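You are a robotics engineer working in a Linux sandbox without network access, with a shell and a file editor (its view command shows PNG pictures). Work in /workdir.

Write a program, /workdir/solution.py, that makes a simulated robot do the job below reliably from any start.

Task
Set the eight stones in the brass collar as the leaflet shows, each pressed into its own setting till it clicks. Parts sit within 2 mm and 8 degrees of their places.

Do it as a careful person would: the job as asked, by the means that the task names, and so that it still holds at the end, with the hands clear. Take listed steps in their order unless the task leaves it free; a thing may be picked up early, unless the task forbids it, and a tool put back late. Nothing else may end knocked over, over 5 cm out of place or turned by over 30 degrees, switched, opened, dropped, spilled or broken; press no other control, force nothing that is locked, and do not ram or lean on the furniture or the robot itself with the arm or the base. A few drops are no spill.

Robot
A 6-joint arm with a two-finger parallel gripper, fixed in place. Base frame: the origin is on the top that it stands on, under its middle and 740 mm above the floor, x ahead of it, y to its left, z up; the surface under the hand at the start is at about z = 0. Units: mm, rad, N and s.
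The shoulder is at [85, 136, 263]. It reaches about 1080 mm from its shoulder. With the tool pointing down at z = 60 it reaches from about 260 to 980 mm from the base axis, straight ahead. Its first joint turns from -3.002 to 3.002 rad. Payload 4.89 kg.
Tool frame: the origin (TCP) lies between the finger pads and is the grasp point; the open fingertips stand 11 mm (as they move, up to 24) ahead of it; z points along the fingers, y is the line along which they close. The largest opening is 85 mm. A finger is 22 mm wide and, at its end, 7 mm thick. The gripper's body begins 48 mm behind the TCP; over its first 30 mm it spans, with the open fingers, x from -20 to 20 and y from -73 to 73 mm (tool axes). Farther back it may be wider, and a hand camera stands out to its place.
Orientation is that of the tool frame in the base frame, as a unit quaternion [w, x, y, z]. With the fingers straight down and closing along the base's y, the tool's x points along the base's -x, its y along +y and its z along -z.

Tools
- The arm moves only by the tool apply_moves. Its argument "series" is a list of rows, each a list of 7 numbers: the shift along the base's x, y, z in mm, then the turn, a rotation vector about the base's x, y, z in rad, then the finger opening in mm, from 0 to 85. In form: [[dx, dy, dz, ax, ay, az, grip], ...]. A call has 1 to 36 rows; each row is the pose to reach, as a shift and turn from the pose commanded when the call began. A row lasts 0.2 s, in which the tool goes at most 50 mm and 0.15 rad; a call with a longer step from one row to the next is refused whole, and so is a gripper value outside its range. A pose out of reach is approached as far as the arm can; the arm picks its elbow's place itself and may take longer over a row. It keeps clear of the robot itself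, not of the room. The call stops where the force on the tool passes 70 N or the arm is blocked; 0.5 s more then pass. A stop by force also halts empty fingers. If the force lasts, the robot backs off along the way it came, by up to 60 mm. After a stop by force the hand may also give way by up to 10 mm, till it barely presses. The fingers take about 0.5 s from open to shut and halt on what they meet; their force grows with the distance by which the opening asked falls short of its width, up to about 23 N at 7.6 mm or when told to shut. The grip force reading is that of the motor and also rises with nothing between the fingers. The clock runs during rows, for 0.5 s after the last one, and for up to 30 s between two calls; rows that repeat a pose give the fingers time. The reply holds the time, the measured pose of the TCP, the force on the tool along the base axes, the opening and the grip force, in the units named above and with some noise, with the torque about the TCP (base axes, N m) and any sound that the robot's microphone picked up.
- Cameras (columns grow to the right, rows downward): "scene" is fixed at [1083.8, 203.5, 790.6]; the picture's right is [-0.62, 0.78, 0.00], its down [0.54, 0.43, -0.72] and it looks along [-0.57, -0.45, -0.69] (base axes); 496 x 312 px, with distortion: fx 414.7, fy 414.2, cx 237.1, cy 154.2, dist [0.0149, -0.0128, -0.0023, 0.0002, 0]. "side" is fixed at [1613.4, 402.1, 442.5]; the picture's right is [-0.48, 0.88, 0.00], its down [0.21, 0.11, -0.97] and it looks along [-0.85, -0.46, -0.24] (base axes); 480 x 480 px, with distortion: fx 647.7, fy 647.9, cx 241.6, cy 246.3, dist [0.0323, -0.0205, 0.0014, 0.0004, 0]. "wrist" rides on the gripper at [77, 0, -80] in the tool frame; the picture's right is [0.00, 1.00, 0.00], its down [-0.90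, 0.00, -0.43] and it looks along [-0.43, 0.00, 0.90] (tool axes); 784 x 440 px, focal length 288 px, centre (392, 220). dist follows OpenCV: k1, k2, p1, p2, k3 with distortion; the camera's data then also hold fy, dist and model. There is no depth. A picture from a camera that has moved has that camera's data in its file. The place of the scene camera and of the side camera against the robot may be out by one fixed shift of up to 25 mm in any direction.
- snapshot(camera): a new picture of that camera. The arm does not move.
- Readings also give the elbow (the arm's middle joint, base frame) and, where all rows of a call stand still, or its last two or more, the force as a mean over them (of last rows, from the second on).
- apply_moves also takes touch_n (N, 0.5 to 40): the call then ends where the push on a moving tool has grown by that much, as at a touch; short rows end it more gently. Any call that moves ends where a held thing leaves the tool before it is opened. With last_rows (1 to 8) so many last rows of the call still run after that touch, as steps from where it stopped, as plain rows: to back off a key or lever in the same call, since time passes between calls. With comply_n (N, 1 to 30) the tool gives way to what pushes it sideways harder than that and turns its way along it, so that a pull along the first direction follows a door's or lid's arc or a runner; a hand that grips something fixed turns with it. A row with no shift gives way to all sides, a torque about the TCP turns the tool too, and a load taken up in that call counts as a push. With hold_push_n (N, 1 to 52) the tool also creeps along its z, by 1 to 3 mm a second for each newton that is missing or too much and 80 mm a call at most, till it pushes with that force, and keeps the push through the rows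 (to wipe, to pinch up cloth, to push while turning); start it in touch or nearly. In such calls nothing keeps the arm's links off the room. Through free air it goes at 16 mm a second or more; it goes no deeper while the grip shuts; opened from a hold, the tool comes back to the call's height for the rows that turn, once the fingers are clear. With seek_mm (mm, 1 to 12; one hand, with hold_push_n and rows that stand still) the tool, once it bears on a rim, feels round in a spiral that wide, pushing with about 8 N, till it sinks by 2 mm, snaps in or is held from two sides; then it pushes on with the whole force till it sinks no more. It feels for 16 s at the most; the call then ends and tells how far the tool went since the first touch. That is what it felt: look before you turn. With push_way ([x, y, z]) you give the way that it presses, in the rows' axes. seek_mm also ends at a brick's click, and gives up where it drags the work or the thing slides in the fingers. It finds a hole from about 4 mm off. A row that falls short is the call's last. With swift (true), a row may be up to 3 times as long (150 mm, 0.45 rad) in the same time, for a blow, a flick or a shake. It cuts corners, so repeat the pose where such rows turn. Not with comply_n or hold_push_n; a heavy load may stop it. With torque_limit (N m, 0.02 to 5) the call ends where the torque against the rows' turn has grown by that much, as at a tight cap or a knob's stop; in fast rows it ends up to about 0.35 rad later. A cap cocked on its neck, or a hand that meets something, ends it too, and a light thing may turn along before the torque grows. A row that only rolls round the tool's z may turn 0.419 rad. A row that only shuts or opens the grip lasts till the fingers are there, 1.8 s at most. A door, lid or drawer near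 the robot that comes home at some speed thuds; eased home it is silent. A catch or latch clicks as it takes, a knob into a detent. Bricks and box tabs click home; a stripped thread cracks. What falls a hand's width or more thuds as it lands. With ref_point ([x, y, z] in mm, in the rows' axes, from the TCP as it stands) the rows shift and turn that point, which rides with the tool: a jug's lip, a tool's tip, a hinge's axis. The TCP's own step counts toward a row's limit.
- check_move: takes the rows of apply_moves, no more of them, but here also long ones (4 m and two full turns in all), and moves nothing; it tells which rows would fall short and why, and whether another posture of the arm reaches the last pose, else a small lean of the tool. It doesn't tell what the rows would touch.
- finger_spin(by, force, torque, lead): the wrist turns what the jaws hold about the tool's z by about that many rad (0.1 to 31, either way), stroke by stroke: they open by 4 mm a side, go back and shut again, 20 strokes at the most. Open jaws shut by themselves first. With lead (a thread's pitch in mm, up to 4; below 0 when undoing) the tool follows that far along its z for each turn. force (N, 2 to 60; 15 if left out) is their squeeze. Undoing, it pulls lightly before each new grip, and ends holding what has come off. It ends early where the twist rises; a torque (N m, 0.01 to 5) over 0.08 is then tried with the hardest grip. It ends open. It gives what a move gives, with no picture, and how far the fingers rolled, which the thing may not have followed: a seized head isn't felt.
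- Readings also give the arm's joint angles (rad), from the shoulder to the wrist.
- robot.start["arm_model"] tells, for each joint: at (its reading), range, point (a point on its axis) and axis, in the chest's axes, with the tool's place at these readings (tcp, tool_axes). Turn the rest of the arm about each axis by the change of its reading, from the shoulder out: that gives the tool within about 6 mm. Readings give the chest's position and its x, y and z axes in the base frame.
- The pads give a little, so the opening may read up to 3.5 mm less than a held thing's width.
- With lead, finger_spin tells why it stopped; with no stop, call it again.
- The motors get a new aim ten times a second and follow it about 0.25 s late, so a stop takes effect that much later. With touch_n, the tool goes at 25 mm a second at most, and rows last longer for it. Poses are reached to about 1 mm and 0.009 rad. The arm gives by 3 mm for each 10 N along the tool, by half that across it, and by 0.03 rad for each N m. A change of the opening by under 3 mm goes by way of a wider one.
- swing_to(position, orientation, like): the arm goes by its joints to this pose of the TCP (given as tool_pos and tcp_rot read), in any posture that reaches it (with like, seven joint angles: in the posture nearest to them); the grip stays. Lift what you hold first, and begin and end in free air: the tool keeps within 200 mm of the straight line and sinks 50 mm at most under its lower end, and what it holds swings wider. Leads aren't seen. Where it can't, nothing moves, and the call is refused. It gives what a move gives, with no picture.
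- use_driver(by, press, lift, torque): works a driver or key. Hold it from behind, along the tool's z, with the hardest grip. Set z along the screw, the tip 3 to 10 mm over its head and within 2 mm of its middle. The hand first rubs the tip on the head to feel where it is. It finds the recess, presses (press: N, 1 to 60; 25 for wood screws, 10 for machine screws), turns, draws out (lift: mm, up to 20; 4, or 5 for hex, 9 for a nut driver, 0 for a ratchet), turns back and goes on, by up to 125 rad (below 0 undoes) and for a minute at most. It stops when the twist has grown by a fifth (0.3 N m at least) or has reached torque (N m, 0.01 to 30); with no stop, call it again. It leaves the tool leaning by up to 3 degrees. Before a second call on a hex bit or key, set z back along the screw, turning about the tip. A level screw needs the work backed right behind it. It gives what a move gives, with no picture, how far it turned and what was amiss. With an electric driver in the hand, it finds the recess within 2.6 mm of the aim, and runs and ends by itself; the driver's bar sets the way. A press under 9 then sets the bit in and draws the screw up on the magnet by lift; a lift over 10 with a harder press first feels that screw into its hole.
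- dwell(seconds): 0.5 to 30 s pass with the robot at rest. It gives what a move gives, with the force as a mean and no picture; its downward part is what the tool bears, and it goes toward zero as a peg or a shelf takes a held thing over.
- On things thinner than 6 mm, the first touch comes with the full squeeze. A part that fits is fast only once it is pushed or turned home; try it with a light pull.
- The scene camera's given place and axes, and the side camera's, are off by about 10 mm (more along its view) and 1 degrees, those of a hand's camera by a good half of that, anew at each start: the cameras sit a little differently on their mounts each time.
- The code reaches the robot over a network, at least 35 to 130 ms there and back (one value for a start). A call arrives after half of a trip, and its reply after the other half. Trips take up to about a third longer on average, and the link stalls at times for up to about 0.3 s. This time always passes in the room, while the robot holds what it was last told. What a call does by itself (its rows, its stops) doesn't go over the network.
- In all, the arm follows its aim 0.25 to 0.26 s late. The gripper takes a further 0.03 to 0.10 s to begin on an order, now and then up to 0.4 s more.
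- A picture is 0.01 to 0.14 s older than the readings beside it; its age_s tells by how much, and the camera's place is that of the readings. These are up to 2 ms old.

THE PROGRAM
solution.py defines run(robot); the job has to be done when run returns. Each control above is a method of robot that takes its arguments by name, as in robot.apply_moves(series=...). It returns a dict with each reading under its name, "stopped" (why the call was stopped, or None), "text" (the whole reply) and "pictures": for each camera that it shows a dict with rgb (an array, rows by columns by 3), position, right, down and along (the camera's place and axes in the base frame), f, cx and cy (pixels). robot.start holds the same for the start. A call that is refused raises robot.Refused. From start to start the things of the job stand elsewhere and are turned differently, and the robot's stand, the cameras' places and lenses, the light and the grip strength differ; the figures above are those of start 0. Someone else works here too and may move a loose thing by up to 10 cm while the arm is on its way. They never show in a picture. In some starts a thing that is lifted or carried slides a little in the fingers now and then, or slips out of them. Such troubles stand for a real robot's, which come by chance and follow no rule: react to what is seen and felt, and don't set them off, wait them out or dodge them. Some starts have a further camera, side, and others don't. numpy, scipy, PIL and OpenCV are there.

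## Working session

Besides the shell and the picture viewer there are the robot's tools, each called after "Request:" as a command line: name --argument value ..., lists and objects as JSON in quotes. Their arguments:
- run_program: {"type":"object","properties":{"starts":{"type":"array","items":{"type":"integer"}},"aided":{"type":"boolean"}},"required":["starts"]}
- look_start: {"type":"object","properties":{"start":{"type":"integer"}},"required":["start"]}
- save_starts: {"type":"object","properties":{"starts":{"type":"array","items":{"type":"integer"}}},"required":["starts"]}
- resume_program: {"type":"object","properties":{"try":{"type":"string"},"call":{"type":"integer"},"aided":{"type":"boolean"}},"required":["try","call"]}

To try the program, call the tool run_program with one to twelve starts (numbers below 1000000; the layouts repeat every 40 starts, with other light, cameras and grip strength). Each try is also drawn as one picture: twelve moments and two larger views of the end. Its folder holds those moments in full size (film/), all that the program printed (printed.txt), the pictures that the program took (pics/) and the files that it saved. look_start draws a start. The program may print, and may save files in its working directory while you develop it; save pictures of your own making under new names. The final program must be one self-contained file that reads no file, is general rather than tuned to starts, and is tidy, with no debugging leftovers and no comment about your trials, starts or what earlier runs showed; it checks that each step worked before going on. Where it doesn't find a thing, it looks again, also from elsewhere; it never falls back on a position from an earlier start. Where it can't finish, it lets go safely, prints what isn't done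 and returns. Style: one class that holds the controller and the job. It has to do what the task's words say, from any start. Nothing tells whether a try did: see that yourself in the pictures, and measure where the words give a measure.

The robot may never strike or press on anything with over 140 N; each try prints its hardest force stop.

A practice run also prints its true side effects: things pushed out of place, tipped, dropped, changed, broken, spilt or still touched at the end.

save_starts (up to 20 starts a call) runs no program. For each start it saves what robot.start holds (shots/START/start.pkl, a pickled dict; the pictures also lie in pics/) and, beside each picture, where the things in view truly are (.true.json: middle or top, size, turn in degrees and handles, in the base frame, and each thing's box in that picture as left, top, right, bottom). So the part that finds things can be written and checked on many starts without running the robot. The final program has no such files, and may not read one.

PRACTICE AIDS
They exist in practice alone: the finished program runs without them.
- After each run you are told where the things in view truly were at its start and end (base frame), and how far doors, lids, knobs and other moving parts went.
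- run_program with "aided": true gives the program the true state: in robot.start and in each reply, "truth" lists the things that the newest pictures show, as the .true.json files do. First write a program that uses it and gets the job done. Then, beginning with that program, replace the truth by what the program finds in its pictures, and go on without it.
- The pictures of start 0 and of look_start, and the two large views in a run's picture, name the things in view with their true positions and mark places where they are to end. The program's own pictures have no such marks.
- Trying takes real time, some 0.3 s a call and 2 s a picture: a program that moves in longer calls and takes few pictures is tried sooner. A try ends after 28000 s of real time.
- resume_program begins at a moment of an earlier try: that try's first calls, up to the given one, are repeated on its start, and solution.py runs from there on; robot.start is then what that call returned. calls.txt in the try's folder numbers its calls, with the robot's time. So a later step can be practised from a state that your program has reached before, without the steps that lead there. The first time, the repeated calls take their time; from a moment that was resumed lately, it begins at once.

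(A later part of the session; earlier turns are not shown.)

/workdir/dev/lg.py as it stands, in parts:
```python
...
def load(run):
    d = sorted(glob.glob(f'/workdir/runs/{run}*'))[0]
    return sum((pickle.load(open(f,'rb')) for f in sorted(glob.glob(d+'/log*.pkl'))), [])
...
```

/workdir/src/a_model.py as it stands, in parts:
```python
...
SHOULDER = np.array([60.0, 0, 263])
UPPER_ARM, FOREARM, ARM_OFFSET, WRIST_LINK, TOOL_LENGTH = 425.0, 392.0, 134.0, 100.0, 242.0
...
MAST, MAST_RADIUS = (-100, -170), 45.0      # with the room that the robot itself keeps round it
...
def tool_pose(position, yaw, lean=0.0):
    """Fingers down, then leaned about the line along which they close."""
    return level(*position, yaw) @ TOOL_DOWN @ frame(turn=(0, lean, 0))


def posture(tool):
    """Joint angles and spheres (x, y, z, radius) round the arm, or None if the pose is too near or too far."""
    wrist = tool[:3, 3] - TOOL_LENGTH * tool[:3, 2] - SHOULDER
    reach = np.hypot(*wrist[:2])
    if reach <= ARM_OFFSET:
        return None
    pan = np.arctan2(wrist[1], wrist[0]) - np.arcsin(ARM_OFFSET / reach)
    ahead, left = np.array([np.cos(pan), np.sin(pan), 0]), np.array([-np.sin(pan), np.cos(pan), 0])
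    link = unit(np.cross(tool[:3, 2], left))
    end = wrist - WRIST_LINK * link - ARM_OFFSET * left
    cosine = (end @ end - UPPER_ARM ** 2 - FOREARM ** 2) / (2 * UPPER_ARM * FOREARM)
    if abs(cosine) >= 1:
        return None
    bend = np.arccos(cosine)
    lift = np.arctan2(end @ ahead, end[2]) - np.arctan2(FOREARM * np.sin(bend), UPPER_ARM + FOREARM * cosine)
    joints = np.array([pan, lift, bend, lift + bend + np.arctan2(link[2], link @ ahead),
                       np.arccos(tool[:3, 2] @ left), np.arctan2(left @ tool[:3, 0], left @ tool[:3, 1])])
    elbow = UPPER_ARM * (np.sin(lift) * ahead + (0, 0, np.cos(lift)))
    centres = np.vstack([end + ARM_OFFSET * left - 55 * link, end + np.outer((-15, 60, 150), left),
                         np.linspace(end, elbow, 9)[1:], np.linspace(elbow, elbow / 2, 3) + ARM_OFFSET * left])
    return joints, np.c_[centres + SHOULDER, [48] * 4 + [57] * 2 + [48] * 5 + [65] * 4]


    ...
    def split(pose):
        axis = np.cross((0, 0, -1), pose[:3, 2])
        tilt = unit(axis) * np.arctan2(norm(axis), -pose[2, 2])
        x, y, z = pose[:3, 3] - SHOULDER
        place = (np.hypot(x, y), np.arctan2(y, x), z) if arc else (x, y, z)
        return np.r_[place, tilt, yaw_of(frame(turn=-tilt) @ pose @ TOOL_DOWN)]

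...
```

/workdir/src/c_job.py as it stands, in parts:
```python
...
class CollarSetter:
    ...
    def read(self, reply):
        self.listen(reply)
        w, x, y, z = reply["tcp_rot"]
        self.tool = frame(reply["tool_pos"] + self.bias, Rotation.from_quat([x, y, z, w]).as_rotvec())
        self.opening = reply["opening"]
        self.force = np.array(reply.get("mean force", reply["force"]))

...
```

```bash
cd /workdir && sed -n 286,516p src/c_job.py
```

```text
        for reach in reaches:
            points, edges, normals = collar_edges(view, collar @ level(*x), reach, hidden)
            x = robust_fit(lambda x: misfit(view, apply(collar @ level(*x), points), edges, normals), x, sigma)
        return collar @ level(*x)

    def track_collar(self, view, solids=()):
        """The collar lies loose on its board and shifts a little when it is touched."""
        self.collar = self.fit_collar(view, self.collar, (1.5, 1.5, 0.01, 0.015), (5, 3, 2), solids)

    def patches(self, view, kind):
        """Loose stones of a kind that a view seems to show."""
        hidden = view.hand | cover(view, [apply(self.leaflet, leaflet_card(self.leaflet_half)), *self.set_solids()], 3)
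        found = []
        for place, trust in colour_patches(view, kind, hidden):
            x, y, _ = apply(inv(self.board), place)
            near = view.tool is None or norm(place - view.camera[:3, 3]) < 700
            if abs(x) < 650 and PACKS_Y < y < 450 and near:
                found.append(SimpleNamespace(kind=kind, place=place, trust=trust))
        return found

    def note(self, kind, place, trust=1.0):
        self.forget(kind, place, 25)
        self.spots.append(SimpleNamespace(kind=kind, place=place, trust=trust))

    def note_stones(self, view, kinds=STONES):
        for kind in kinds:
            for patch in sorted(self.patches(view, kind), key=lambda patch: patch.trust):
                self.note(kind, patch.place, patch.trust)

    def forget(self, kind, place, radius):
        self.spots = [spot for spot in self.spots if spot.kind != kind or norm((spot.place - place)[:2]) > radius]

    def survey(self, places, distance):
        """Looks down on these places of the board's frame and returns the views."""
        yaw = yaw_of(self.board) - np.pi / 2
        places = sorted((apply(self.board, (x, y, 0)) for x, y in places), key=lambda p: norm(p - self.aim[:3, 3]))
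        views = (self.look_at(place, distance, yaw, 0.3, 0.1) for place in places)
        return [view for view in views if view]

    def find_leaflet_and_stones(self, views):
        for places in ([], [(0, -40)], [(-120, -60), (120, -60)]):
            views += self.survey(places, 400)
            contrast, leaflet = match_leaflet(views, self.board)
            if contrast > 0.25:
                self.leaflet, self.leaflet_half = leaflet, LEAFLET_HALF + 5
                break
        for view in views:
            self.note_stones(view)

    def look_aslant(self, place, top_view, lean=0.0):
        """A further view of a stone, from a side on which nothing stands before it."""
        floor = self.heights(place[None, :2])[0]
        wedge = np.vstack([ellipse(r, r)[18:31] for r in (11, 14, 17, 21, 25)])
        now, rims = yaw_of(self.aim @ TOOL_DOWN), rim_mask(top_view) & ~stone_mask(top_view)

        def hindrance(turn):
            points = apply(level(*place[:2], TRAY_RIM_Z, now + turn), wedge)
            height = np.maximum(self.heights(points), TRAY_RIM_Z * carve([top_view], [rims], [top_view.hand], points))
            return np.maximum(height - floor, 0).mean() + 0.2 * abs(turn)

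        turn = min(np.arange(-5, 7) * np.pi / 6, key=hindrance)
        return self.look_at(place + (0, 0, floor), 185, now + turn, lean, -0.3)

    def measure(self, kind, place, top_view):
        """Measures a stone that a view from above shows at this place. None if it cannot be seen from the side."""
        views = [top_view, self.look_aslant(place, top_view)]
        if views[1] is None:
            return None
        poses = stone_poses(kind, views, place)
        floors = self.floors(top_view, apply(poses[-1], STONES[kind].solid))
        pose = likeliest_pose(kind, views, poses, floors)
        if len(poses) > 1 or tilt_of(pose) > 0.2:
            low = self.look_aslant(np.r_[apply(pose, (0, 0, GIRDLE_Z))[:2], STONE_HEIGHT / 2], top_view, -0.35)
            pose = likeliest_pose(kind, views + [low] * bool(low), poses, floors)
        pose, quality = refit_stone(kind, views, pose, floors)
        return SimpleNamespace(kind=kind, pose=pose, quality=quality, views=views, floors=floors)

    def inspect(self, kind, place):
        """Looks closely where a stone was seen, and follows it if it has been moved. None if there is none."""
        yaw = None
        for _ in range(4):
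            view = self.look_at(place, 165, yaw)
            self.forget(kind, place, 30)
            patches = [patch for patch in self.patches(view, kind) if norm(patch.place - place) < 170] if view else []
            if not patches:
                break
            patch = max(patches, key=lambda patch: min(patch.trust, 0.4) - 1e-3 * norm(patch.place - place))
            centred, place = norm(patch.place - place) < 25, patch.place
            if centred and (stone := self.measure(kind, place, view)):
                if stone.quality > (0.4 if patch.trust > 0.55 else 0.55) - 0.15 * (yaw is not None):
                    self.note(kind, place)
                    return stone
                if patch.trust < 0.4:
                    break
                yaw = yaw_of(self.aim @ TOOL_DOWN) + 1
        return None

    def locate(self, kind):
        """Finds a loose stone of this kind: where one was seen, else by looking over the whole table."""
        rough = [(-170, 20), (200, 20)]
        close = list(product((-330, -110, 110, 330), (-110, 150)))
        for search in (list, lambda: self.survey(rough, 400), self.fixed_views, lambda: self.survey(close, 260)):
            for view in search():
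                self.note_stones(view, [kind])
            for _ in range(6):
                spots = [spot for spot in self.spots if spot.kind == kind]
                if not spots:
                    break
                best = max(spots, key=lambda spot: min(spot.trust, 0.4) - 1e-4 * norm(spot.place - self.aim[:3, 3]))
                if stone := self.inspect(kind, best.place):
                    return stone
        self.tries[kind] -= TRIES // 2
        raise RuntimeError(f"no loose {kind} stone is in sight")

    # ------------------------------------------------------------------------------ planning

    def heights(self, places):
        """Height of the board, the collar and the stones in it at these places."""
        points = apply(inv(self.collar), places[..., :2])
        height = look_up(BOARD, BOARD_STEP, points)[..., 0]
        for setting in self.settings:
            if setting.done:
                outline = STONES[setting.kind].outline
                sides = unit(np.roll(outline, -1, 0) - outline)[:, ::-1] * (1, -1)
                inside = ((points[..., :2] - setting.place) @ sides.T <= (outline * sides).sum(1) + 0.5).all(-1)
                height = np.where(inside, SEAT_Z + STONE_HEIGHT, height)
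        return height

    def floors(self, view, solid):
        """The heights on which a stone that is seen from above could lie."""
        heights = np.unique(self.heights(grid(6, 2) + solid[:, :2].mean(0)))
        heights[heights == 0] = TRAY_Z * on_tray(view, solid)
        return np.r_[heights, [SEAT_Z] * np.isclose(heights, BEZEL_Z).any().item()]

    def clutter(self, places, stone):
        """Height of what stands round a loose stone: the leaflet, and the rims and stones that its views show."""
        solid = apply(stone.pose, STONES[stone.kind].solid)
        floor = solid[:, 2].min()
        board = apply(self.board, list(product(*[(-half, half) for half in BOARD_HALF], (0, WALL_Z))))
        own = [view.hand | cover(view, [solid], 3) for view in stone.views]
        rims = carve(stone.views, map(rim_mask, stone.views),
                     [hidden | cover(view, [board], 2) for view, hidden in zip(stone.views, own)],
                     apply(frame((0, 0, TRAY_RIM_Z - 1)), places))
        others = carve(stone.views, map(stone_mask, stone.views), own, apply(frame((0, 0, floor + 6)), places))
        x, y, _ = np.moveaxis(apply(inv(self.leaflet), places), 2, 0)
        card = (np.abs(x) < self.leaflet_half) * (4 - y) / np.tan(LEAFLET_LEAN)
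        return np.max([card, tidy_mask(rims, 0, 2) * TRAY_RIM_Z, floor + tidy_mask(others, 0, 4) * STONE_HEIGHT], 0)

    def ground(self, centre, stone=None):
        """Height maps round a place, each grown sideways by a margin."""
        places = grid(MAP_SPAN, MAP_STEP) + centre[:2]
        height = np.maximum(self.heights(places), self.clutter(places, stone) if stone else 0).astype(np.float32)
        maps = {margin: cv2.dilate(height, disc(margin / MAP_STEP)) for margin in (0.5, 1.5, 3.0)}
        return SimpleNamespace(centre=centre[:2], maps=maps)

    @staticmethod
    def room(ground, points, dip=0.0):
        """The widest margin by which these points of the fingers clear the ground; 0 if they do not."""
        places = points[:, :2] - ground.centre
        return max([margin for margin, heights in ground.maps.items()
                    if (points[:, 2] + dip > look_up(heights, MAP_STEP, places)).all()], default=0)

    def free_settings(self, kind):
        return [(setting, self.ground(self.seat(setting)[:3, 3])) for setting in self.settings
                if setting.kind == kind and not setting.done]

    def placings(self, kind, held, width, settings):
        """Ways to bring a stone so held into a free setting, as (cost, setting, turn, opening), best first."""
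        stone, ways = STONES[kind], []
        for (setting, ground), k in product(settings, range(stone.symmetry)):
            turn = spun(2 * np.pi * k / stone.symmetry)
            tool = self.seat(setting) @ turn @ inv(held)
            if self.clearance(tool) < MARGIN or abs(posture(tool)[0][5]) > 2.9:
                continue
            for gap in (5.0, 3.0, 1.8):
                margin = self.room(ground, apply(tool, finger_points(width, width + 2 * gap)), 1.5)
                if margin:
                    inward = unit(apply(self.collar, (0, 20, 0)) - self.seat(setting)[:3, 3]) @ tool[:3, 0]
                    ways.append((1 - inward + (5 - gap) + (3 - margin), setting, turn, width + 2 * gap))
                    break
        return sorted(ways, key=lambda way: way[0])

    def fit_fingers(self, ground, tool, width, shift):
        """The best of the small changes to a grasp that make room for the fingers."""
        options = []
        for along, higher in product((0, 3.5, -3.5, 7, -7), (0, 1.7, 2.5)):
            if abs(shift + along) > 9:
                continue
            moved = tool @ frame((shift + along, 0, -higher))
            failed = sum(gap_between(moved, bad) < 12 and norm(turn_between(moved, bad)) < 0.35
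                         for bad in self.bad_grasps)
            for gap in (4, 2.5, 1.5):
                margin = self.room(ground, apply(moved, finger_points(width, width + 2 * gap)))
                cost = (0.5 * abs(along) + 4 * higher + 1.2 * (4 - gap) + 1.5 * (3 - margin)
                        + 6 * (margin < 1) + 30 * (margin == 0) + 10 * failed)
                options.append(SimpleNamespace(tool=moved, opening=width + 2 * gap, cost=cost, cramped=margin == 0))
                if cost == 0:
                    return options[-1]
        return min(options, key=lambda option: option.cost)

    def grasps(self, stone):
        """Ways to grip a stone. With one that is ready it can go straight into a setting."""
        model, options = STONES[stone.kind], []
        ground, settings = self.ground(stone.pose[:3, 3], stone), self.free_settings(stone.kind)
        bottom = underside(stone.kind, stone.pose)
        for grip in model.grips:
            girdle = stone.pose @ grip.pose
            if abs(girdle[2, 1]) > 0.25:
                continue
            plumb = np.arctan2(-girdle[2, 0], -girdle[2, 2])
            height = girdle[2, 3] - bottom
            depth = np.clip(height - GRIP_HEIGHT, 0.5, 2.8)
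            back = frame((0, 0, depth - tip_ahead(grip.width)))
            ready = grip.square and tilt_of(stone.pose) < 0.02
            ways = self.placings(stone.kind, inv(grip.pose @ back), grip.width, settings) if ready else []
            for lean in LEANS:
                tool = girdle @ frame(turn=(0, plumb + lean, 0)) @ back
                if self.clearance(tool) < MARGIN - 8:
                    continue
                # Leaning fingers take the stone near their lower corner, so that this stays off the floor.
                corner = (height - 1.6 - depth * np.cos(lean)) / max(abs(np.sin(lean)), 0.01)
                grasp = self.fit_fingers(ground, tool, grip.width, np.sign(lean) * np.clip(11 - corner, 0, 8.5))
                grasp.grip, grasp.ready = grip, bool(ways) and lean == 0
                askew = (plumb + lean + np.pi) % (2 * np.pi) - np.pi
                grasp.cost += ((ways[0][0] if grasp.ready else 12) + 2 * (not grip.square) + 10 * grip.skew
                               + 6 * abs(lean) + 15 * max(askew - 0.85, -0.6 - askew, 0) + 20 * abs(girdle[2, 1])
                               + 0.8 * grip.depth * (abs(plumb) > 2.5) + 0.5 * norm(turn_between(self.aim, tool)))
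                if self.clearance(grasp.tool) >= MARGIN:
                    options.append(grasp)
        return options
```

```bash
cd /workdir && cat dev/y2.py && python dev/y2.py; cat src/d_debug.py; cat dev/tr.sh dev/sm.sh; ls dev runs | head -150
```

```text
exec(open('/workdir/dev/lg.py').read())
import re
np.set_printoptions(suppress=True, precision=2, linewidth=200)
s=pickle.load(open('shots/1/start.pkl','rb'))
c=CollarSetter(SimpleNamespace(start=s))
a=b=n=0
for tool,k,text in pickle.load(open('runs/020_start45/probe.pkl','rb')):
    m=re.search(r'fall short: row ([\d, ]+)',text)
    short=k in ([int(v) for v in m.group(1).replace(',',' ').split()] if m else [])
    ok=c.clearance(tool)>=MARGIN
    a+=ok and short; b+=(not ok) and not short; n+=ok
    if ok and short and posture(tool)[0][0]<-1.6: print(tool[:3,3],posture(tool)[0],c.clearance(tool))
print(n,a,b)
worst=[]
for r,pan,base,rows,text,_ in pickle.load(open('runs/036_start1/probe.pkl','rb')):
    ahead, left = np.array([np.cos(pan), np.sin(pan), 0]), np.array([-np.sin(pan), np.cos(pan), 0])
    place = SHOULDER * (1, 1, 0) + (r + 100) * ahead + ARM_OFFSET * left
    for k in rows:
        worst.append((round(c.clearance(tool_pose(place+(0,0,base+4*max(k,0)),pan)),1),r,round(pan,3),base+4*k))
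print(sorted(worst)[-8:])
for x,y in ((80,-425),(77,-423),(73,-423),(108,-435),(110,-491)):
    print(x,y,[round(c.clearance(tool_pose((x,y,z),0)),1) for z in (45,55,65,80,100)])
[  69.08 -565.08   30.  ] [-1.99  0.83  2.32  3.73  1.13 -0.57] 11.099475150788372
[  45.85 -559.21   30.  ] [-1.95  0.79  2.33  3.71  1.32 -0.35] 11.573793466259701
1651 13 262
[(np.float64(4.5), 270, np.float64(-1.86), 252), (np.float64(4.6), 270, np.float64(-1.86), 220), (np.float64(4.6), 270, np.float64(-1.86), 240), (np.float64(4.6), 270, np.float64(-1.86), 244), (np.float64(4.7), 270, np.float64(-1.86), 236), (np.float64(4.8), 270, np.float64(-1.86), 224), (np.float64(4.8), 270, np.float64(-1.86), 228), (np.float64(4.8), 270, np.float64(-1.86), 232)]
80 -425 [np.float64(5.5), np.float64(10.5), np.float64(15.3), np.float64(15.4), np.float64(15.3)]
77 -423 [np.float64(4.6), np.float64(9.8), np.float64(13.6), np.float64(13.5), np.float64(12.7)]
73 -423 [np.float64(3.1), np.float64(8.6), np.float64(11.7), np.float64(11.4), np.float64(10.4)]
108 -435 [np.float64(15.5), np.float64(18.6), np.float64(22.6), np.float64(29.8), np.float64(30.4)]
110 -491 [np.float64(18.4), np.float64(18.3), np.float64(19.0), np.float64(21.4), np.float64(26.7)]


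# ---- development only
import time, pickle, functools, traceback
np.set_printoptions(suppress=True, linewidth=220, precision=2)
LOG = []
def P(T): return f"[{T[0,3]:.1f} {T[1,3]:.1f} {T[2,3]:.1f} yaw {np.degrees(yaw_of(T)):.1f} tilt {np.degrees(tilt_of(T)):.1f}]"
_fit, _refit, _measure, _way, FITS, TRUTH = fit_stone, refit_stone, stone_poses, likeliest_pose, [], [None]
def true_of(kind, pose):
    c = apply(pose, (0, 0, 6.5)); ts = [t for t in TRUTH[0] or [] if kind in t['name']]
    if not ts: return ''
    t = min(ts, key=lambda t: norm(np.array(t['centre']) - c))
    return f"| err {(c - t['centre']).round(1)} tilt {t['tilt']}" + (' WRONG' if abs(t['tilt'] - np.degrees(tilt_of(pose))) > 25 else '')
def fit_stone(kind, views, pose, sigma, *a, **k):
    r = _fit(kind, views, pose, sigma, *a, **k); FITS.append(r); return r
def refit_stone(kind, views, pose, floors):
    n = len(FITS); r = _refit(kind, views, pose, floors); LOG[-1]['fit'] = (kind, r[0])
    print(f"      refit {kind} n={len(views)} {P(r[0])} q {FITS[-1][1]:.2f} (free z {underside(kind, FITS[n][0]):.1f} tilt {np.degrees(tilt_of(FITS[n][0])):.0f} q {FITS[n][1]:.2f}) {true_of(kind, r[0])}"); return r
def stone_poses(kind, views, place):
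    FITS.clear(); t0 = time.process_time(); r = _measure(kind, views, place)
    print(f"      MEASURE {kind}", *[f"tilt {np.degrees(tilt_of(p)):.0f} q {[q for f, q in FITS if f is p][0]:.2f}" for p in r], f"{time.process_time()-t0:.1f}s"); return r
def likeliest_pose(kind, views, poses, floors):
    FITS.clear(); r = _way(kind, views, poses, floors); k = len(views) + 2; LOG[-1]['way'] = (kind, poses, floors)
    print("      WAY", floors, *[f"[tilt {np.degrees(tilt_of(f[0][0])):.0f} z {underside(kind, f[0][0]):.1f} q {np.array([q for _, q in f[1:-1]])}]" for f in (FITS[i:i+k] for i in range(0, len(FITS), k))]); return r
class Dbg(CollarSetter):
    t = 0; n = 0; truth = None
    def listen(self, reply):
        self.t = reply.get('t', self.t); self.truth = TRUTH[0] = reply.get('truth', self.truth)
        if reply.get('heard') or reply.get('stopped'): print(f"   t={self.t} heard {reply.get('heard')} stop {(reply.get('stopped') or '')[:60]} z {reply['tool_pos'][2]} F {reply['force']} op {reply['opening']}")
        if 'out of reach' in reply['text']: print('   SHORT', reply['text'][:400].replace(chr(10), ' '), P(self.aim))
        return super().listen(reply)
    def look(self):
        v = super().look(); self.n += 1
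        LOG.append(dict(t=self.t, rgb=cv2.imencode('.png', v.rgb.astype(np.uint8))[1], given=v.given, lens=v.lens, opening=self.opening, mount=self.mount, collar=self.collar, board=self.board, leaflet=self.leaflet, caller=traceback.extract_stack()[-2].name + '/' + traceback.extract_stack()[-3].name,
                        held=self.held and (self.held.kind, self.held.pose.copy()), done=[s.done for s in self.settings], truth=self.truth, bias=self.bias))
        print(f"    look #{self.n-1} t={self.t} {LOG[-1]['caller']} tool {self.tool[:3,3]}")
        return v
    def steer(self, goal, *a):
        super().steer(goal, *a); print(f"        steer off {(self.tool-goal)[:3,3]} aim {(self.aim-goal)[:3,3]} F {self.force}")
    def calibrate(self, v):
        r = super().calibrate(v); print(len(r), 'mount', self.mount[:3,3], turn_between(np.eye(4), self.mount)*1000, 'collar', P(self.collar)); return r
    def find_leaflet_and_stones(self, v):
        super().find_leaflet_and_stones(v); print('leaflet', P(self.leaflet), self.leaflet_half, P(inv(self.board)@self.leaflet), [(s.kind, s.place[:2].round().tolist(), round(float(s.trust),2)) for s in self.spots])
    def track_collar(self, v, *a):
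        old = self.collar; super().track_collar(v, *a); print(f"      collar {P(self.collar)} moved", [ (apply(self.collar,p)-apply(old,p))[:2].round(1).tolist() for p in ((0,70),(70,-5),(-70,-5))])
    def grasps(self, stone):
        t0 = time.process_time(); r = super().grasps(stone)
        if r: g = min(r, key=lambda g: g.cost); print(f"      grasps {len(r)} best cost {g.cost:.1f} ready {g.ready} open {g.opening-g.grip.width:.1f} lean {np.degrees(np.pi-tilt_of(g.tool)):.0f} {time.process_time()-t0:.1f}s")
        return r
    def ground(self, centre, stone=None):
        g = super().ground(centre, stone)
        if stone: LOG[-1]['ground'] = (g.centre, g.maps[0.5].astype(np.float16), stone.kind, stone.pose)
        return g
    def pick(self, stone, g):
        print(f"   t={self.t} PICK cost {g.cost:.1f} ready {g.ready} cramped {g.cramped} lean {np.degrees(np.pi-tilt_of(g.tool)):.0f} tilt {np.degrees(tilt_of(stone.pose)):.0f}")
        try: super().pick(stone, g)
        except RuntimeError: print(f"      pick failed: op {self.opening} width {g.grip.width:.1f} off {(self.tool-g.tool)[:3,3]}"); raise
        print(f"   t={self.t} held {self.held.pose[:3,3]} op {self.opening} width {self.held.width:.1f}")
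    def settle(self, goal, *a):
        before = (self.tool-goal)[:3,3]; n = self.calls; super().settle(goal, *a)
        print(f"        settle {before} -> {(self.tool-goal)[:3,3]} aim {(self.aim-goal)[:3,3]} in {self.calls-n} bias {self.bias}")
    calls = 0
    def follow(self, *a, **k):
        self.calls += 1; return super().follow(*a, **k)
    def set_grip(self, o):
        super().set_grip(o); print(f"        grip {o:.1f} -> {self.opening} z {self.tool[2,3]:.1f} F {self.force}")
    def check_hold(self, v):
        old = self.held.pose; r = super().check_hold(v); print(f"      HOLD {self.held.kind} {r} moved {(self.held.pose-old)[:3,3]} turn {np.degrees(turn_between(old, self.held.pose)[2]):.1f} q {FITS[-1][1]:.2f}"); return r
    def press(self, s):
        super().press(s); print(f"   t={self.t} PRESS {s.kind} -> {s.done}")
    def nudge(self, s):
        print(f"   t={self.t} NUDGE"); super().nudge(s)
    def put_aside(self):
        print(f"   t={self.t} ASIDE"); super().put_aside(); print(f"      aside lean {np.degrees(np.pi-tilt_of(self.tool)):.0f}")
    def attempt(self, step, *a):
        def watched(*a):
            try: step(*a)
            except (RuntimeError, self.robot.Refused): raise
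            except Exception: print('Trouble BUG', traceback.format_exc()); raise
        return super().attempt(watched, *a)
    def set_stone(self, kind):
        print(f"== t={self.t} {kind} clicks {self.clicks}"); super().set_stone(kind)
class Quiet:
    """keeps the tool's reply short: the details go to a file"""
    def __init__(self): self.f = open('detail.txt', 'w')
    def __call__(self, *a):
        text = ' '.join(str(x) for x in a); self.f.write(text + chr(10)); self.f.flush()
        if text.startswith(('END', 'All eight', 'Not set')): _print(text[:110])
_print, CLASS = print, [Dbg]
def run(robot):
    global print
    print = Quiet()
    cm = robot.check_move
    def check_move(**k):
        r = cm(**k)
        if 'fall short' in r['text']: print('        CHECK', r['text'][:230].replace(chr(10), ' '))
        return r
    try: robot.check_move = check_move
    except Exception as e: print('no hook', e)
    d = CLASS[0](robot)
    try: d.run()
    finally:
        print('END t', d.t, 'clicks', d.clicks, 'looks', d.n)
        for k in range(0, len(LOG), 60): pickle.dump(LOG[k:k+60], open(f'log{k//60:02}.pkl', 'wb'))
#!/bin/sh
# only the unusual lines of some runs
for d in /workdir/runs/$1*; do echo "#### $(basename $d) checks $(grep -c CHECK $d/detail.txt) picks $(grep -c PICK $d/detail.txt) asides $(grep -c ASIDE $d/detail.txt) $(grep 'mount' $d/detail.txt | cut -c1-3) $(grep '^leaflet' $d/detail.txt | grep -o '\] [0-9.]* \[')"
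grep "Trouble\|WRONG\|NUDGE\|-> False$\|SHORT\|HOLD [a-z]* False\|pick failed\|heard [^Ns]\|passed its limit\|something\|Not set\|cramped True\|left the\|slip" $d/detail.txt | cut -c1-${2:-170} | head -${3:-25}; done
#!/bin/sh
# summary of a run
grep -v "settle\|steer\|   grip \|look #\|grasps \|CHECK" $1/detail.txt | cut -c1-${2:-150}
dev:
a_model_v1.py
a_model_v4.py
a_model_v5.py
b_vision_v1.py
b_vision_v2.py
ba0.pkl
ba0.py
ba1.py
base.py
c_job_v1.py
c_job_v2.py
c_job_v3.py
c_job_v4.py
c_job_v5.py
cal.pkl
col1.py
exp2.py
exp3.py
exp4.py
g2.py
geo.py
hyp0.pkl
hyp1.pkl
lg.py
m0.png
m1.png
m2.png
m3.png
mkset.py
mont.py
mv.py
o.png
o1.png
outline.py
p_back.png
p_front.png
p_neck.png
p_side.png
prof.pkl
r1.py
r2.py
r3.py
r4.py
set.pkl
show.py
sm.sh
st1.py
st2.py
stats.py
t1.py
t2.py
t3.py
t4.py
t5.py
t6.py
t7.py
t8.py
tr.sh
u1.py
u10.py
u11.py
u12.py
u13.py
u2.py
u3.py
u4.py
u5.py
u6.py
u7.py
u8.py
u9.py
v0.py
v1.py
v2.py
v3.py
v4.py
v5.py
v6.py
w1.py
w2.py
w3.py
w4.py
w5.py
w6.py
w7.py
w8.py
w9.py
x_blk.py
x_cal.py
x_flip.py
x_lean.py
x_mast.py
x_probe.py
x_side.py
y1.py
y2.py

runs:
002_start1
004_start0
005_start0
006_start10
007_start10
008_start0
009_start0
010_start0
011_start0
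012_start0
013_start0
013_start13
014_start12
014_start29
014_start38
014_start5
015_start0
015_start13
015_start30
015_start31
016_start30
017_start2
017_start7
018_start7
019_start40
019_start45
019_start50
019_start53
019_start68
019_start71
020_start45
021_start16
021_start18
021_start37
021_start39
021_start4
021_start85
022_start0
023_start0
024_start0
025_start7
026_start2
026_start7
027_start18
027_start47
028_start11
028_start125
028_start14
028_start15
028_start17
028_start19
```

```bash
cd /workdir && cat dev/x_mast.py && cat dev/lg.py && python - <<'E'
import pickle,json
for r,pan,base,rows,text,_ in pickle.load(open('runs/036_start1/probe.pkl','rb')):
    if rows: print(r,round(pan,3),base,rows[:3],rows[-1],len(rows))
s=pickle.load(open('shots/444/start.pkl','rb'))
print(s['arm_model']); print({k:v for k,v in s.items() if k not in('pictures','arm_model','text')})
E
```

```text
def run(robot):
    """the keep-out zone round the mast"""
    import re
    c = CollarSetter(robot); out = []
    c.follow(path_between(c.aim, tool_pose((200, -430, 230), -1.0), True))
    for r in (150, 190, 230, 270, 310, 360, 450, 600):
        for pan in np.arange(-1.66, -2.06, -0.025):
            ahead, left = np.array([np.cos(pan), np.sin(pan), 0]), np.array([-np.sin(pan), np.cos(pan), 0])
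            place = SHOULDER * (1, 1, 0) + (r + 100) * ahead + ARM_OFFSET * left
            for base in (30, 160):
                poses = [tool_pose(place + (0, 0, base + 4 * k), pan) for k in range(34)]
                text = robot.check_move(series=c.rows([raised(poses[0], 0.0)] + poses))['text']
                m = re.search(r'fall short: row ([\d, ]+)', text)
                out.append((r, pan, base, [int(v) - 2 for v in m.group(1).replace(',', ' ').split()] if m else [], text, posture(poses[0])[0]))
    pickle.dump(out, open('probe.pkl', 'wb'))
    print('END', sum(bool(o[3]) for o in out), len(out))
"""helpers to view logged looks"""
import pickle, sys, glob, numpy as np, cv2
exec(open('/workdir/src/a_model.py').read()+open('/workdir/src/b_vision.py').read()+open('/workdir/src/c_job.py').read())
def load(run):
    d = sorted(glob.glob(f'/workdir/runs/{run}*'))[0]
    return sum((pickle.load(open(f,'rb')) for f in sorted(glob.glob(d+'/log*.pkl'))), [])
def view_of(e):
    g = e['given']
    pic = dict(rgb=e['rgb'] if e['rgb'].ndim==3 else cv2.imdecode(e['rgb'],1), f=e['lens'][0,0], cx=e['lens'][0,2], cy=e['lens'][1,2], position=g[:3,3], right=g[:3,0], down=g[:3,1], along=g[:3,2])
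    return make_view(pic, e['mount'], e['opening'])
def crop(v, point, half=60, z=4, marks=()):
    c = project(v, np.array(point,float)[None])[0]
    M = np.array([[z,0,half*z-z*c[0]],[0,z,half*z-z*c[1]]])
    im = cv2.warpAffine(v.rgb.astype(np.uint8), M, (2*half*z,2*half*z), flags=cv2.INTER_CUBIC)
    for pts,col in marks:
        for p in pts:
            q = (p-c)*z+half*z
            cv2.circle(im,(int(round(q[0])),int(round(q[1]))),1,col,-1)
    return im
def outline_px(v, kind, pose):
    w,_ = silhouette(v, apply(pose, STONES[kind].solid))
    return project(v, apply(pose, w@STONES[kind].solid))
def sheet(ims, cols, path, labels=None):
    ims=[i.copy() for i in ims]
    if labels:
        for i,l in zip(ims,labels): cv2.putText(i,str(l),(4,16),0,0.55,(255,255,255),2); cv2.putText(i,str(l),(4,16),0,0.55,(0,0,0),1)
    while len(ims)%cols: ims.append(np.zeros_like(ims[0]))
    cv2.imwrite(path, np.vstack([np.hstack(ims[i:i+cols]) for i in range(0,len(ims),cols)])[...,::-1])
150 -2.01 30 [-1, 0, 1] 1 3
150 -2.01 160 [13, 15, 18] 33 12
150 -2.035 30 [-1, 0, 1] 33 20
150 -2.035 160 [-1, 0, 1] 33 35
150 -2.06 30 [-1, 0, 1] 33 35
150 -2.06 160 [-1, 0, 1] 33 35
190 -1.885 30 [-1, 0, 1] 9 11
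190 -1.91 30 [-1, 0, 1] 23 25
190 -1.935 30 [-1, 0, 1] 33 35
190 -1.935 160 [-1, 0, 1] 33 35
190 -1.96 30 [-1, 0, 1] 33 35
190 -1.96 160 [-1, 0, 1] 33 35
190 -1.985 30 [-1, 0, 1] 33 35
190 -1.985 160 [-1, 0, 1] 33 35
190 -2.01 30 [-1, 0, 1] 33 35
190 -2.01 160 [-1, 0, 1] 33 35
190 -2.035 30 [-1, 0, 1] 33 35
190 -2.035 160 [-1, 0, 1] 33 35
190 -2.06 30 [-1, 0, 1] 33 35
190 -2.06 160 [-1, 0, 1] 33 35
230 -1.86 30 [-1, 0, 2] 33 34
230 -1.86 160 [1, 2, 3] 3 3
230 -1.885 30 [-1, 0, 1] 33 35
230 -1.885 160 [-1, 0, 1] 33 35
230 -1.91 30 [-1, 0, 1] 33 35
230 -1.91 160 [-1, 0, 1] 33 35
230 -1.935 30 [-1, 0, 1] 33 35
230 -1.935 160 [-1, 0, 1] 33 35
230 -1.96 30 [-1, 0, 1] 33 35
230 -1.96 160 [-1, 0, 1] 33 35
230 -1.985 30 [-1, 0, 1] 33 35
230 -1.985 160 [-1, 0, 1] 33 35
230 -2.01 30 [-1, 0, 1] 33 35
230 -2.01 160 [-1, 0, 1] 33 35
230 -2.035 30 [-1, 0, 1] 33 35
230 -2.035 160 [-1, 0, 1] 33 35
230 -2.06 30 [-1, 0, 1] 33 35
230 -2.06 160 [-1, 0, 1] 33 35
270 -1.86 160 [1, 2, 3] 33 31
270 -1.885 30 [14, 15, 16] 33 20
270 -1.885 160 [-1, 0, 1] 33 35
270 -1.91 30 [-1, 0, 2] 33 34
270 -1.91 160 [-1, 0, 1] 33 35
270 -1.935 30 [-1, 0, 1] 33 35
270 -1.935 160 [-1, 0, 1] 33 35
270 -1.96 30 [-1, 0, 1] 33 35
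270 -1.96 160 [-1, 0, 1] 33 35
270 -1.985 30 [-1, 0, 1] 33 35
270 -1.985 160 [-1, 0, 1] 33 35
270 -2.01 30 [-1, 0, 1] 33 35
270 -2.01 160 [-1, 0, 1] 33 35
270 -2.035 30 [-1, 0, 1] 33 35
270 -2.035 160 [-1, 0, 1] 33 35
270 -2.06 30 [-1, 0, 1] 33 35
270 -2.06 160 [-1, 0, 1] 33 35
310 -1.91 30 [-1, 0, 1] 7 9
310 -1.91 160 [24, 25, 26] 33 10
310 -1.935 30 [-1, 0, 1] 10 12
310 -1.935 160 [3, 4, 5] 33 31
310 -1.96 30 [-1, 0, 1] 33 24
310 -1.96 160 [-1, 0, 1] 33 35
310 -1.985 30 [-1, 0, 1] 33 35
310 -1.985 160 [-1, 0, 1] 33 35
310 -2.01 30 [-1, 0, 1] 33 35
310 -2.01 160 [-1, 0, 1] 33 35
310 -2.035 30 [-1, 0, 1] 33 35
310 -2.035 160 [-1, 0, 1] 33 35
310 -2.06 30 [-1, 0, 1] 33 35
310 -2.06 160 [-1, 0, 1] 33 35
360 -1.91 30 [2, 3, 4] 33 32
360 -1.935 30 [-1, 0, 1] 33 35
360 -1.96 30 [-1, 0, 1] 30 32
360 -1.985 30 [-1, 0, 1] 28 30
360 -2.01 30 [-1, 0, 1] 33 35
360 -2.01 160 [-1, 0, 1] 33 35
360 -2.035 30 [-1, 0, 1] 33 35
360 -2.035 160 [-1, 0, 1] 33 35
360 -2.06 30 [-1, 0, 1] 33 35
360 -2.06 160 [-1, 0, 1] 33 35
450 -1.91 30 [22, 23, 24] 33 12
450 -1.91 160 [-1, 0, 1] 10 12
450 -1.935 30 [14, 15, 16] 33 20
450 -1.935 160 [-1, 0, 1] 16 18
450 -1.96 30 [7, 8, 9] 33 27
450 -1.96 160 [-1, 0, 1] 20 22
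450 -1.985 30 [-1, 0, 1] 33 35
450 -1.985 160 [-1, 0, 1] 24 26
450 -2.01 30 [-1, 0, 1] 33 35
450 -2.01 160 [-1, 0, 1] 33 35
450 -2.035 30 [-1, 0, 1] 33 35
450 -2.035 160 [-1, 0, 1] 33 35
450 -2.06 30 [-1, 0, 1] 33 35
450 -2.06 160 [-1, 0, 1] 33 35
600 -1.96 160 [27, 28, 29] 33 7
600 -1.985 160 [8, 9, 10] 33 26
600 -2.01 30 [30, 31, 32] 33 4
600 -2.01 160 [-1, 0, 1] 33 35
600 -2.035 30 [23, 24, 25] 33 11
600 -2.035 160 [-1, 0, 1] 33 35
600 -2.06 30 [18, 19, 20] 33 16
600 -2.06 160 [-1, 0, 1] 33 35
{'at': [-2.40768, 0.95417, 0.0, 0.17104, 1.12556, 1.57062, -2.40733], 'range': [[-2.96706, 2.96706], [-1.65806, 1.95477], [0.0, 0.0], [0.03491, 2.86234], [-1.15192, 4.76475], [-2.96706, 2.96706], [-3.05433, 3.05433]], 'point': [[60.0, 0.0, 0.0], [152.4, -102.5, 0.0], [152.4, -102.5, 0.0], [-192.8, -237.5, 245.8], [-455.4, -474.4, 414.7], [-370.4, -568.7, 414.7], [-444.6, -635.7, 314.7]], 'axis': [[0.0, 0.0, 1.0], [0.6698, -0.7425, 0.0], [0.0, 0.0, 0.0], [0.6698, -0.7425, 0.0], [-0.6698, 0.7425, 0.0], [0.7425, 0.6698, -0.0003], [-0.0001, -0.0003, -1.0]], 'slides': [False, False, False, False, False, False, False], 'tcp': [-444.6, -635.7, 172.7], 'tool_axes': [[-1.0, 0.0004, 0.0001], [0.0004, 1.0, -0.0003], [-0.0001, -0.0003, -1.0]]}
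{'stopped': None, 't': 0.0, 'tool_pos': [-444.9, -635.6, 435.7], 'tcp_rot': [0.0, 0.0, 1.0, 0.0], 'force': [0.2, -0.3, -0.6], 'torque': [-0.01, 0.02, 0.01], 'opening': 85.4, 'grip_force': 0.0, 'joint angles': [-2.407, 0.955, 0.0, 0.171, 1.126, 1.571, -2.407], 'elbow': [-192.9, -239.2, 509.1], 'chest position': [-0.1, 0.1, 263.0], 'chest axes': [[1.0, -0.0002, 0.0], [0.0002, 1.0, 0.0], [0.0, 0.0, 1.0]]}
```

```bash
cd /workdir && cat > dev/y3.py <<'E'
exec(open('/workdir/dev/lg.py').read())
np.set_printoptions(suppress=True, precision=1, linewidth=200)
def dist(tool):
    j,l=posture(tool); return norm(l[:,:2]-MAST,axis=1), l[:,2], j
B=[];F=[]
for r,pan,base,rows,text,_ in pickle.load(open('runs/036_start1/probe.pkl','rb')):
    ahead, left = np.array([np.cos(pan), np.sin(pan), 0]), np.array([-np.sin(pan), np.cos(pan), 0])
    place = SHOULDER * (1, 1, 0) + (r + 100) * ahead + ARM_OFFSET * left
    for k in range(34):
        d,z,j=dist(tool_pose(place+(0,0,base+4*k),pan))
        (B if k in rows else F).append((d,z,r,pan,base+4*k))
# blocked poses with the largest least distance
B.sort(key=lambda b:-b[0].min())
for d,z,r,pan,h in B[:14]: print(r,round(pan,3),h,d.argmin(),d[:9],z[d.argmin()].round())
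print()
for i in range(16):
    bs=[b[0].min() for b in B if b[0].argmin()==i]; fs=[b[0].min() for b in F if b[0].argmin()==i]
    print(i,len(bs),bs and round(max(bs),1),len(fs),fs and round(min(fs),1))
for x,y in ((80,-425),(77,-423),(73,-423)):
    for z in (42,45,55,65): print(x,y,z,dist(tool_pose((x,y,z),0))[0][:9],dist(tool_pose((x,y,z),0))[1][:7],dist(tool_pose((x,y,z),0))[2][0].round(3))
E
python dev/y3.py
```

```text
270 -1.86 228 4 [239.  108.9 175.9 262.2 106.8 106.9 121.7 146.9 178. ] 497.0
270 -1.86 232 4 [239.  108.9 175.9 262.2 106.8 107.  122.2 147.8 179.5] 500.0
270 -1.86 224 5 [239.  108.9 175.9 262.2 106.9 106.8 121.1 145.8 176.6] 521.0
270 -1.86 236 4 [239.  108.9 175.9 262.2 106.7 107.2 122.8 148.8 180.9] 504.0
270 -1.86 240 4 [239.  108.9 175.9 262.2 106.6 107.3 123.3 149.8 182.2] 507.0
270 -1.86 220 5 [239.  108.9 175.9 262.2 107.  106.6 120.6 144.8 175.1] 518.0
270 -1.86 244 4 [239.  108.9 175.9 262.2 106.6 107.5 123.8 150.7 183.5] 511.0
270 -1.86 248 4 [239.  108.9 175.9 262.2 106.5 107.6 124.3 151.6 184.8] 514.0
270 -1.86 216 5 [239.  108.9 175.9 262.2 107.1 106.5 120.  143.8 173.5] 515.0
270 -1.86 252 4 [239.  108.9 175.9 262.2 106.5 107.7 124.8 152.5 186.1] 517.0
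270 -1.86 256 4 [239.  108.9 175.9 262.2 106.4 107.9 125.3 153.4 187.3] 521.0
270 -1.86 260 4 [239.  108.9 175.9 262.2 106.4 108.  125.8 154.2 188.5] 524.0
270 -1.86 212 5 [239.  108.9 175.9 262.2 107.1 106.4 119.5 142.7 172. ] 512.0
270 -1.86 264 4 [239.  108.9 175.9 262.2 106.3 108.1 126.2 155.  189.7] 528.0

0 0 [] 0 []
1 1157 92.4 2311 82.7
2 0 [] 0 []
3 0 [] 0 []
4 277 106.8 16 111.6
5 388 106.8 410 95.0
6 229 100.3 576 78.2
7 154 95.6 586 78.1
8 193 95.4 354 78.1
9 216 95.9 423 90.7
10 125 95.8 274 94.5
11 234 89.9 1325 83.6
12 0 [] 0 []
13 0 [] 0 []
14 0 [] 0 []
15 0 [] 0 []
80 -425 42 [245.8 134.4 194.1 275.8 134.7 125.4 117.8 112.3 109. ] [284.  284.  284.  284.  330.1 376.1 422.2] -1.844
80 -425 45 [245.8 134.4 194.1 275.8 134.4 125.  117.3 111.8 108.7] [287.  287.  287.  287.  332.9 378.8 424.7] -1.844
80 -425 55 [245.8 134.4 194.1 275.8 133.5 123.4 115.6 110.4 108.2] [297.  297.  297.  297.  342.3 387.5 432.8] -1.844
80 -425 65 [245.8 134.4 194.1 275.8 132.6 122.  114.  109.3 108.3] [307.  307.  307.  307.  351.6 396.2 440.8] -1.844
77 -423 42 [243.5 130.9 191.  273.  131.5 122.5 115.2 109.9 107. ] [284.  284.  284.  284.  330.1 376.2 422.3] -1.853
77 -423 45 [243.5 130.9 191.  273.  131.2 122.  114.6 109.4 106.7] [287.  287.  287.  287.  332.9 378.9 424.8] -1.853
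77 -423 55 [243.5 130.9 191.  273.  130.3 120.5 113.  108.1 106.4] [297.  297.  297.  297.  342.3 387.7 433. ] -1.853
77 -423 65 [243.5 130.9 191.  273.  129.4 119.1 111.5 107.2 106.6] [307.  307.  307.  307.  351.7 396.3 441. ] -1.853
73 -423 42 [241.4 128.7 188.7 270.7 129.2 120.2 112.9 107.7 104.9] [284.  284.  284.  284.  330.1 376.2 422.4] -1.862
73 -423 45 [241.4 128.7 188.7 270.7 128.9 119.7 112.4 107.2 104.7] [287.  287.  287.  287.  332.9 378.9 424.8] -1.862
73 -423 55 [241.4 128.7 188.7 270.7 128.  118.2 110.7 106.  104.4] [297.  297.  297.  297.  342.3 387.7 433. ] -1.862
73 -423 65 [241.4 128.7 188.7 270.7 127.1 116.8 109.2 105.1 104.7] [307.  307.  307.  307.  351.7 396.3 441. ] -1.862
```

```bash
cd /workdir && sed -i 's/\[48\] \* 4 + \[57\] \* 2 + \[48\] \* 5 + \[65\] \* 4/[48] * 4 + [57] * 2 + [49] * 6 + [65] * 3/' src/a_model.py && python dev/y2.py && python - <<'E'
import pickle,glob,numpy as np
np.set_printoptions(suppress=True,precision=2,linewidth=200)
rows=[]
for f in glob.glob('/workdir/shots/*/start.pkl'):
    s=pickle.load(open(f,'rb')); n=int(f.split('/')[-2])
    rows.append((s['joint angles'][0],n,n%40,s['tool_pos'],s['joint angles'],s['tcp_rot']))
rows.sort()
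print(len(rows))
for r in rows[:24]+rows[-8:]: print(r[1],r[2],r[3],r[4],r[5])
E
```

```text
[-112.31 -445.94   30.  ] [-2.07  0.83  1.58  1.57  1.86 -0.26] 10.701313560298146
[-293.78 -479.9    30.  ] [-2.12  0.89  1.91  3.02  2.45 -1.85] 18.64604429337968
[-304.82 -594.44   50.  ] [-2.14  0.87  1.45  2.27  2.08  1.7 ] 10.993943732269258
[-277.94 -603.84   30.  ] [-2.13  0.87  1.51  2.37  2.    1.61] 12.847270877513694
[  69.08 -565.08   30.  ] [-1.99  0.83  2.32  3.73  1.13 -0.57] 11.099475150788372
[  45.85 -559.21   30.  ] [-1.95  0.79  2.33  3.71  1.32 -0.35] 20.02396079679123
[-259.34 -616.7    50.  ] [-2.08  0.84  1.77  3.02  2.04 -2.34] 12.76027446553033
[-222.59 -522.75   30.  ] [-2.16  0.91  1.35  1.65  1.9  -0.44] 18.48501770986752
1732 19 187
[(np.float64(4.5), 270, np.float64(-1.86), 252), (np.float64(4.6), 270, np.float64(-1.86), 220), (np.float64(4.6), 270, np.float64(-1.86), 240), (np.float64(4.6), 270, np.float64(-1.86), 244), (np.float64(4.7), 270, np.float64(-1.86), 236), (np.float64(4.8), 270, np.float64(-1.86), 224), (np.float64(4.8), 270, np.float64(-1.86), 228), (np.float64(4.8), 270, np.float64(-1.86), 232)]
80 -425 [np.float64(14.3), np.float64(14.2), np.float64(14.3), np.float64(14.4), np.float64(14.3)]
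77 -423 [np.float64(12.7), np.float64(12.4), np.float64(12.6), np.float64(12.5), np.float64(12.7)]
73 -423 [np.float64(10.7), np.float64(10.4), np.float64(10.7), np.float64(10.4), np.float64(10.4)]
108 -435 [np.float64(25.0), np.float64(25.0), np.float64(28.0), np.float64(28.8), np.float64(29.4)]
110 -491 [np.float64(25.0), np.float64(25.0), np.float64(28.0), np.float64(34.3), np.float64(34.6)]
60
124 4 [-446.8, -634.3, 435.7] [-2.41, 0.956, 0.0, 0.168, 1.124, 1.571, -2.41] [0.0, 0.0, 1.0, 0.0]
444 4 [-444.9, -635.6, 435.7] [-2.407, 0.955, 0.0, 0.171, 1.126, 1.571, -2.407] [0.0, 0.0, 1.0, 0.0]
44 4 [-278.0, -724.3, 435.4] [-2.176, 0.852, 0.0, 0.368, 1.22, 1.571, -2.175] [0.0, 0.0, 1.0, 0.0]
84 4 [-251.8, -733.9, 435.5] [-2.142, 0.84, 0.0, 0.391, 1.23, 1.571, -2.142] [0.0, 0.0, 1.0, 0.0]
12 12 [-227.3, -741.8, 435.8] [-2.11, 0.829, 0.0, 0.408, 1.239, 1.571, -2.11] [0.0, 0.0, 1.0, 0.0]
29 29 [-196.3, -750.8, 435.6] [-2.07, 0.817, 0.0, 0.431, 1.25, 1.571, -2.07] [0.0, 0.0, 1.0, 0.0]
32 32 [-187.0, -752.9, 289.2] [-2.058, 0.754, 0.0, 0.922, 1.677, 1.571, -2.058] [0.0, 0.0, 1.0, 0.0]
512 32 [-167.9, -757.4, 330.2] [-2.033, 0.744, 0.0, 0.838, 1.58, 1.571, -2.033] [0.0, 0.0, 1.0, 0.0]
37 37 [-41.6, -558.9, 307.6] [-1.988, 0.195, 0.0, 1.714, 1.908, 1.571, -1.988] [0.0, 0.0, 1.0, 0.0]
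517 37 [-132.6, -764.6, 274.4] [-1.988, 0.749, 0.0, 0.97, 1.719, 1.571, -1.988] [0.0, 0.0, 1.0, 0.0]
525 5 [3.4, -464.8, 259.7] [-1.983, 0.009, 0.0, 2.058, 2.066, 1.571, -1.983] [0.0, 0.0, 1.0, 0.0]
5 5 [50.6, -457.8, 286.7] [-1.888, -0.049, 0.0, 2.037, 1.988, 1.571, -1.888] [0.0, 0.0, 1.0, 0.0]
284 4 [33.0, -513.1, 340.4] [-1.887, 0.044, 0.0, 1.799, 1.843, 1.571, -1.887] [0.0, 0.0, 1.0, 0.0]
164 4 [28.2, -531.1, 274.4] [-1.885, 0.143, 0.0, 1.869, 2.011, 1.571, -1.885] [0.0, 0.0, 1.0, 0.0]
16 16 [93.2, -376.8, 349.6] [-1.845, -0.312, 0.0, 2.079, 1.765, 1.571, -1.845] [0.0, 0.0, 1.0, 0.0]
458 18 [82.4, -522.0, 302.0] [-1.787, 0.094, 0.0, 1.848, 1.943, 1.571, -1.785] [0.0, 0.001, 1.0, 0.0]
14 14 [141.6, -488.3, 265.9] [-1.679, 0.066, 0.0, 1.979, 2.046, 1.571, -1.679] [0.0, 0.0, 1.0, 0.0]
204 4 [139.1, -555.6, 262.4] [-1.67, 0.222, 0.0, 1.808, 2.028, 1.571, -1.67] [0.0, 0.0, 1.0, 0.0]
39 39 [164.3, -440.0, 341.3] [-1.639, -0.11, 0.0, 1.944, 1.834, 1.571, -1.639] [0.0, 0.0, 1.0, 0.0]
25 25 [172.8, -438.8, 303.7] [-1.62, -0.079, 0.0, 2.016, 1.939, 1.571, -1.62] [0.0, 0.0, 1.0, 0.0]
19 19 [170.3, -525.1, 349.6] [-1.616, 0.093, 0.0, 1.723, 1.813, 1.571, -1.616] [0.0, 0.0, 1.0, 0.0]
18 18 [210.8, -597.5, 319.4] [-1.543, 0.298, 0.0, 1.552, 1.85, 1.571, -1.543] [0.0, 0.0, 1.0, 0.0]
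509 29 [226.7, -566.9, 320.4] [-1.513, 0.237, 0.0, 1.627, 1.864, 1.571, -1.513] [0.0, 0.0, 1.0, 0.0]
4 4 [223.3, -431.0, 303.3] [-1.504, -0.058, 0.0, 1.998, 1.941, 1.571, -1.504] [0.0, 0.0, 1.0, 0.0]
36 36 [598.6, -10.9, 326.9] [-0.271, 0.112, 0.0, 1.761, 1.873, 1.571, -0.272] [0.0, 0.0, 1.0, 0.0]
23 23 [467.1, 52.5, 345.8] [-0.204, -0.222, 0.0, 2.025, 1.801, 1.571, -0.204] [0.0, 0.0, 1.0, 0.0]
0 0 [427.3, 67.5, 250.1] [-0.185, -0.23, 0.0, 2.292, 2.061, 1.571, -0.185] [0.0, 0.0, 1.0, 0.0]
17 17 [445.1, 84.5, 311.9] [-0.131, -0.243, 0.0, 2.128, 1.887, 1.571, -0.131] [0.0, 0.0, 1.0, 0.0]
26 26 [464.4, 121.9, 268.3] [-0.031, -0.119, 0.0, 2.152, 2.033, 1.571, -0.031] [0.0, 0.0, 1.0, 0.0]
22 22 [321.1, 414.1, 270.9] [0.73, 0.047, 0.0, 1.986, 2.033, 1.571, 0.73] [0.0, -0.001, 1.0, 0.0]
2 2 [328.9, 454.6, 346.9] [0.78, 0.073, 0.0, 1.749, 1.822, 1.571, 0.78] [-0.001, 0.0, 1.0, 0.0]
24 24 [304.7, 495.2, 316.1] [0.867, 0.152, 0.0, 1.744, 1.895, 1.571, 0.867] [0.0, 0.0, 1.0, 0.0]
```

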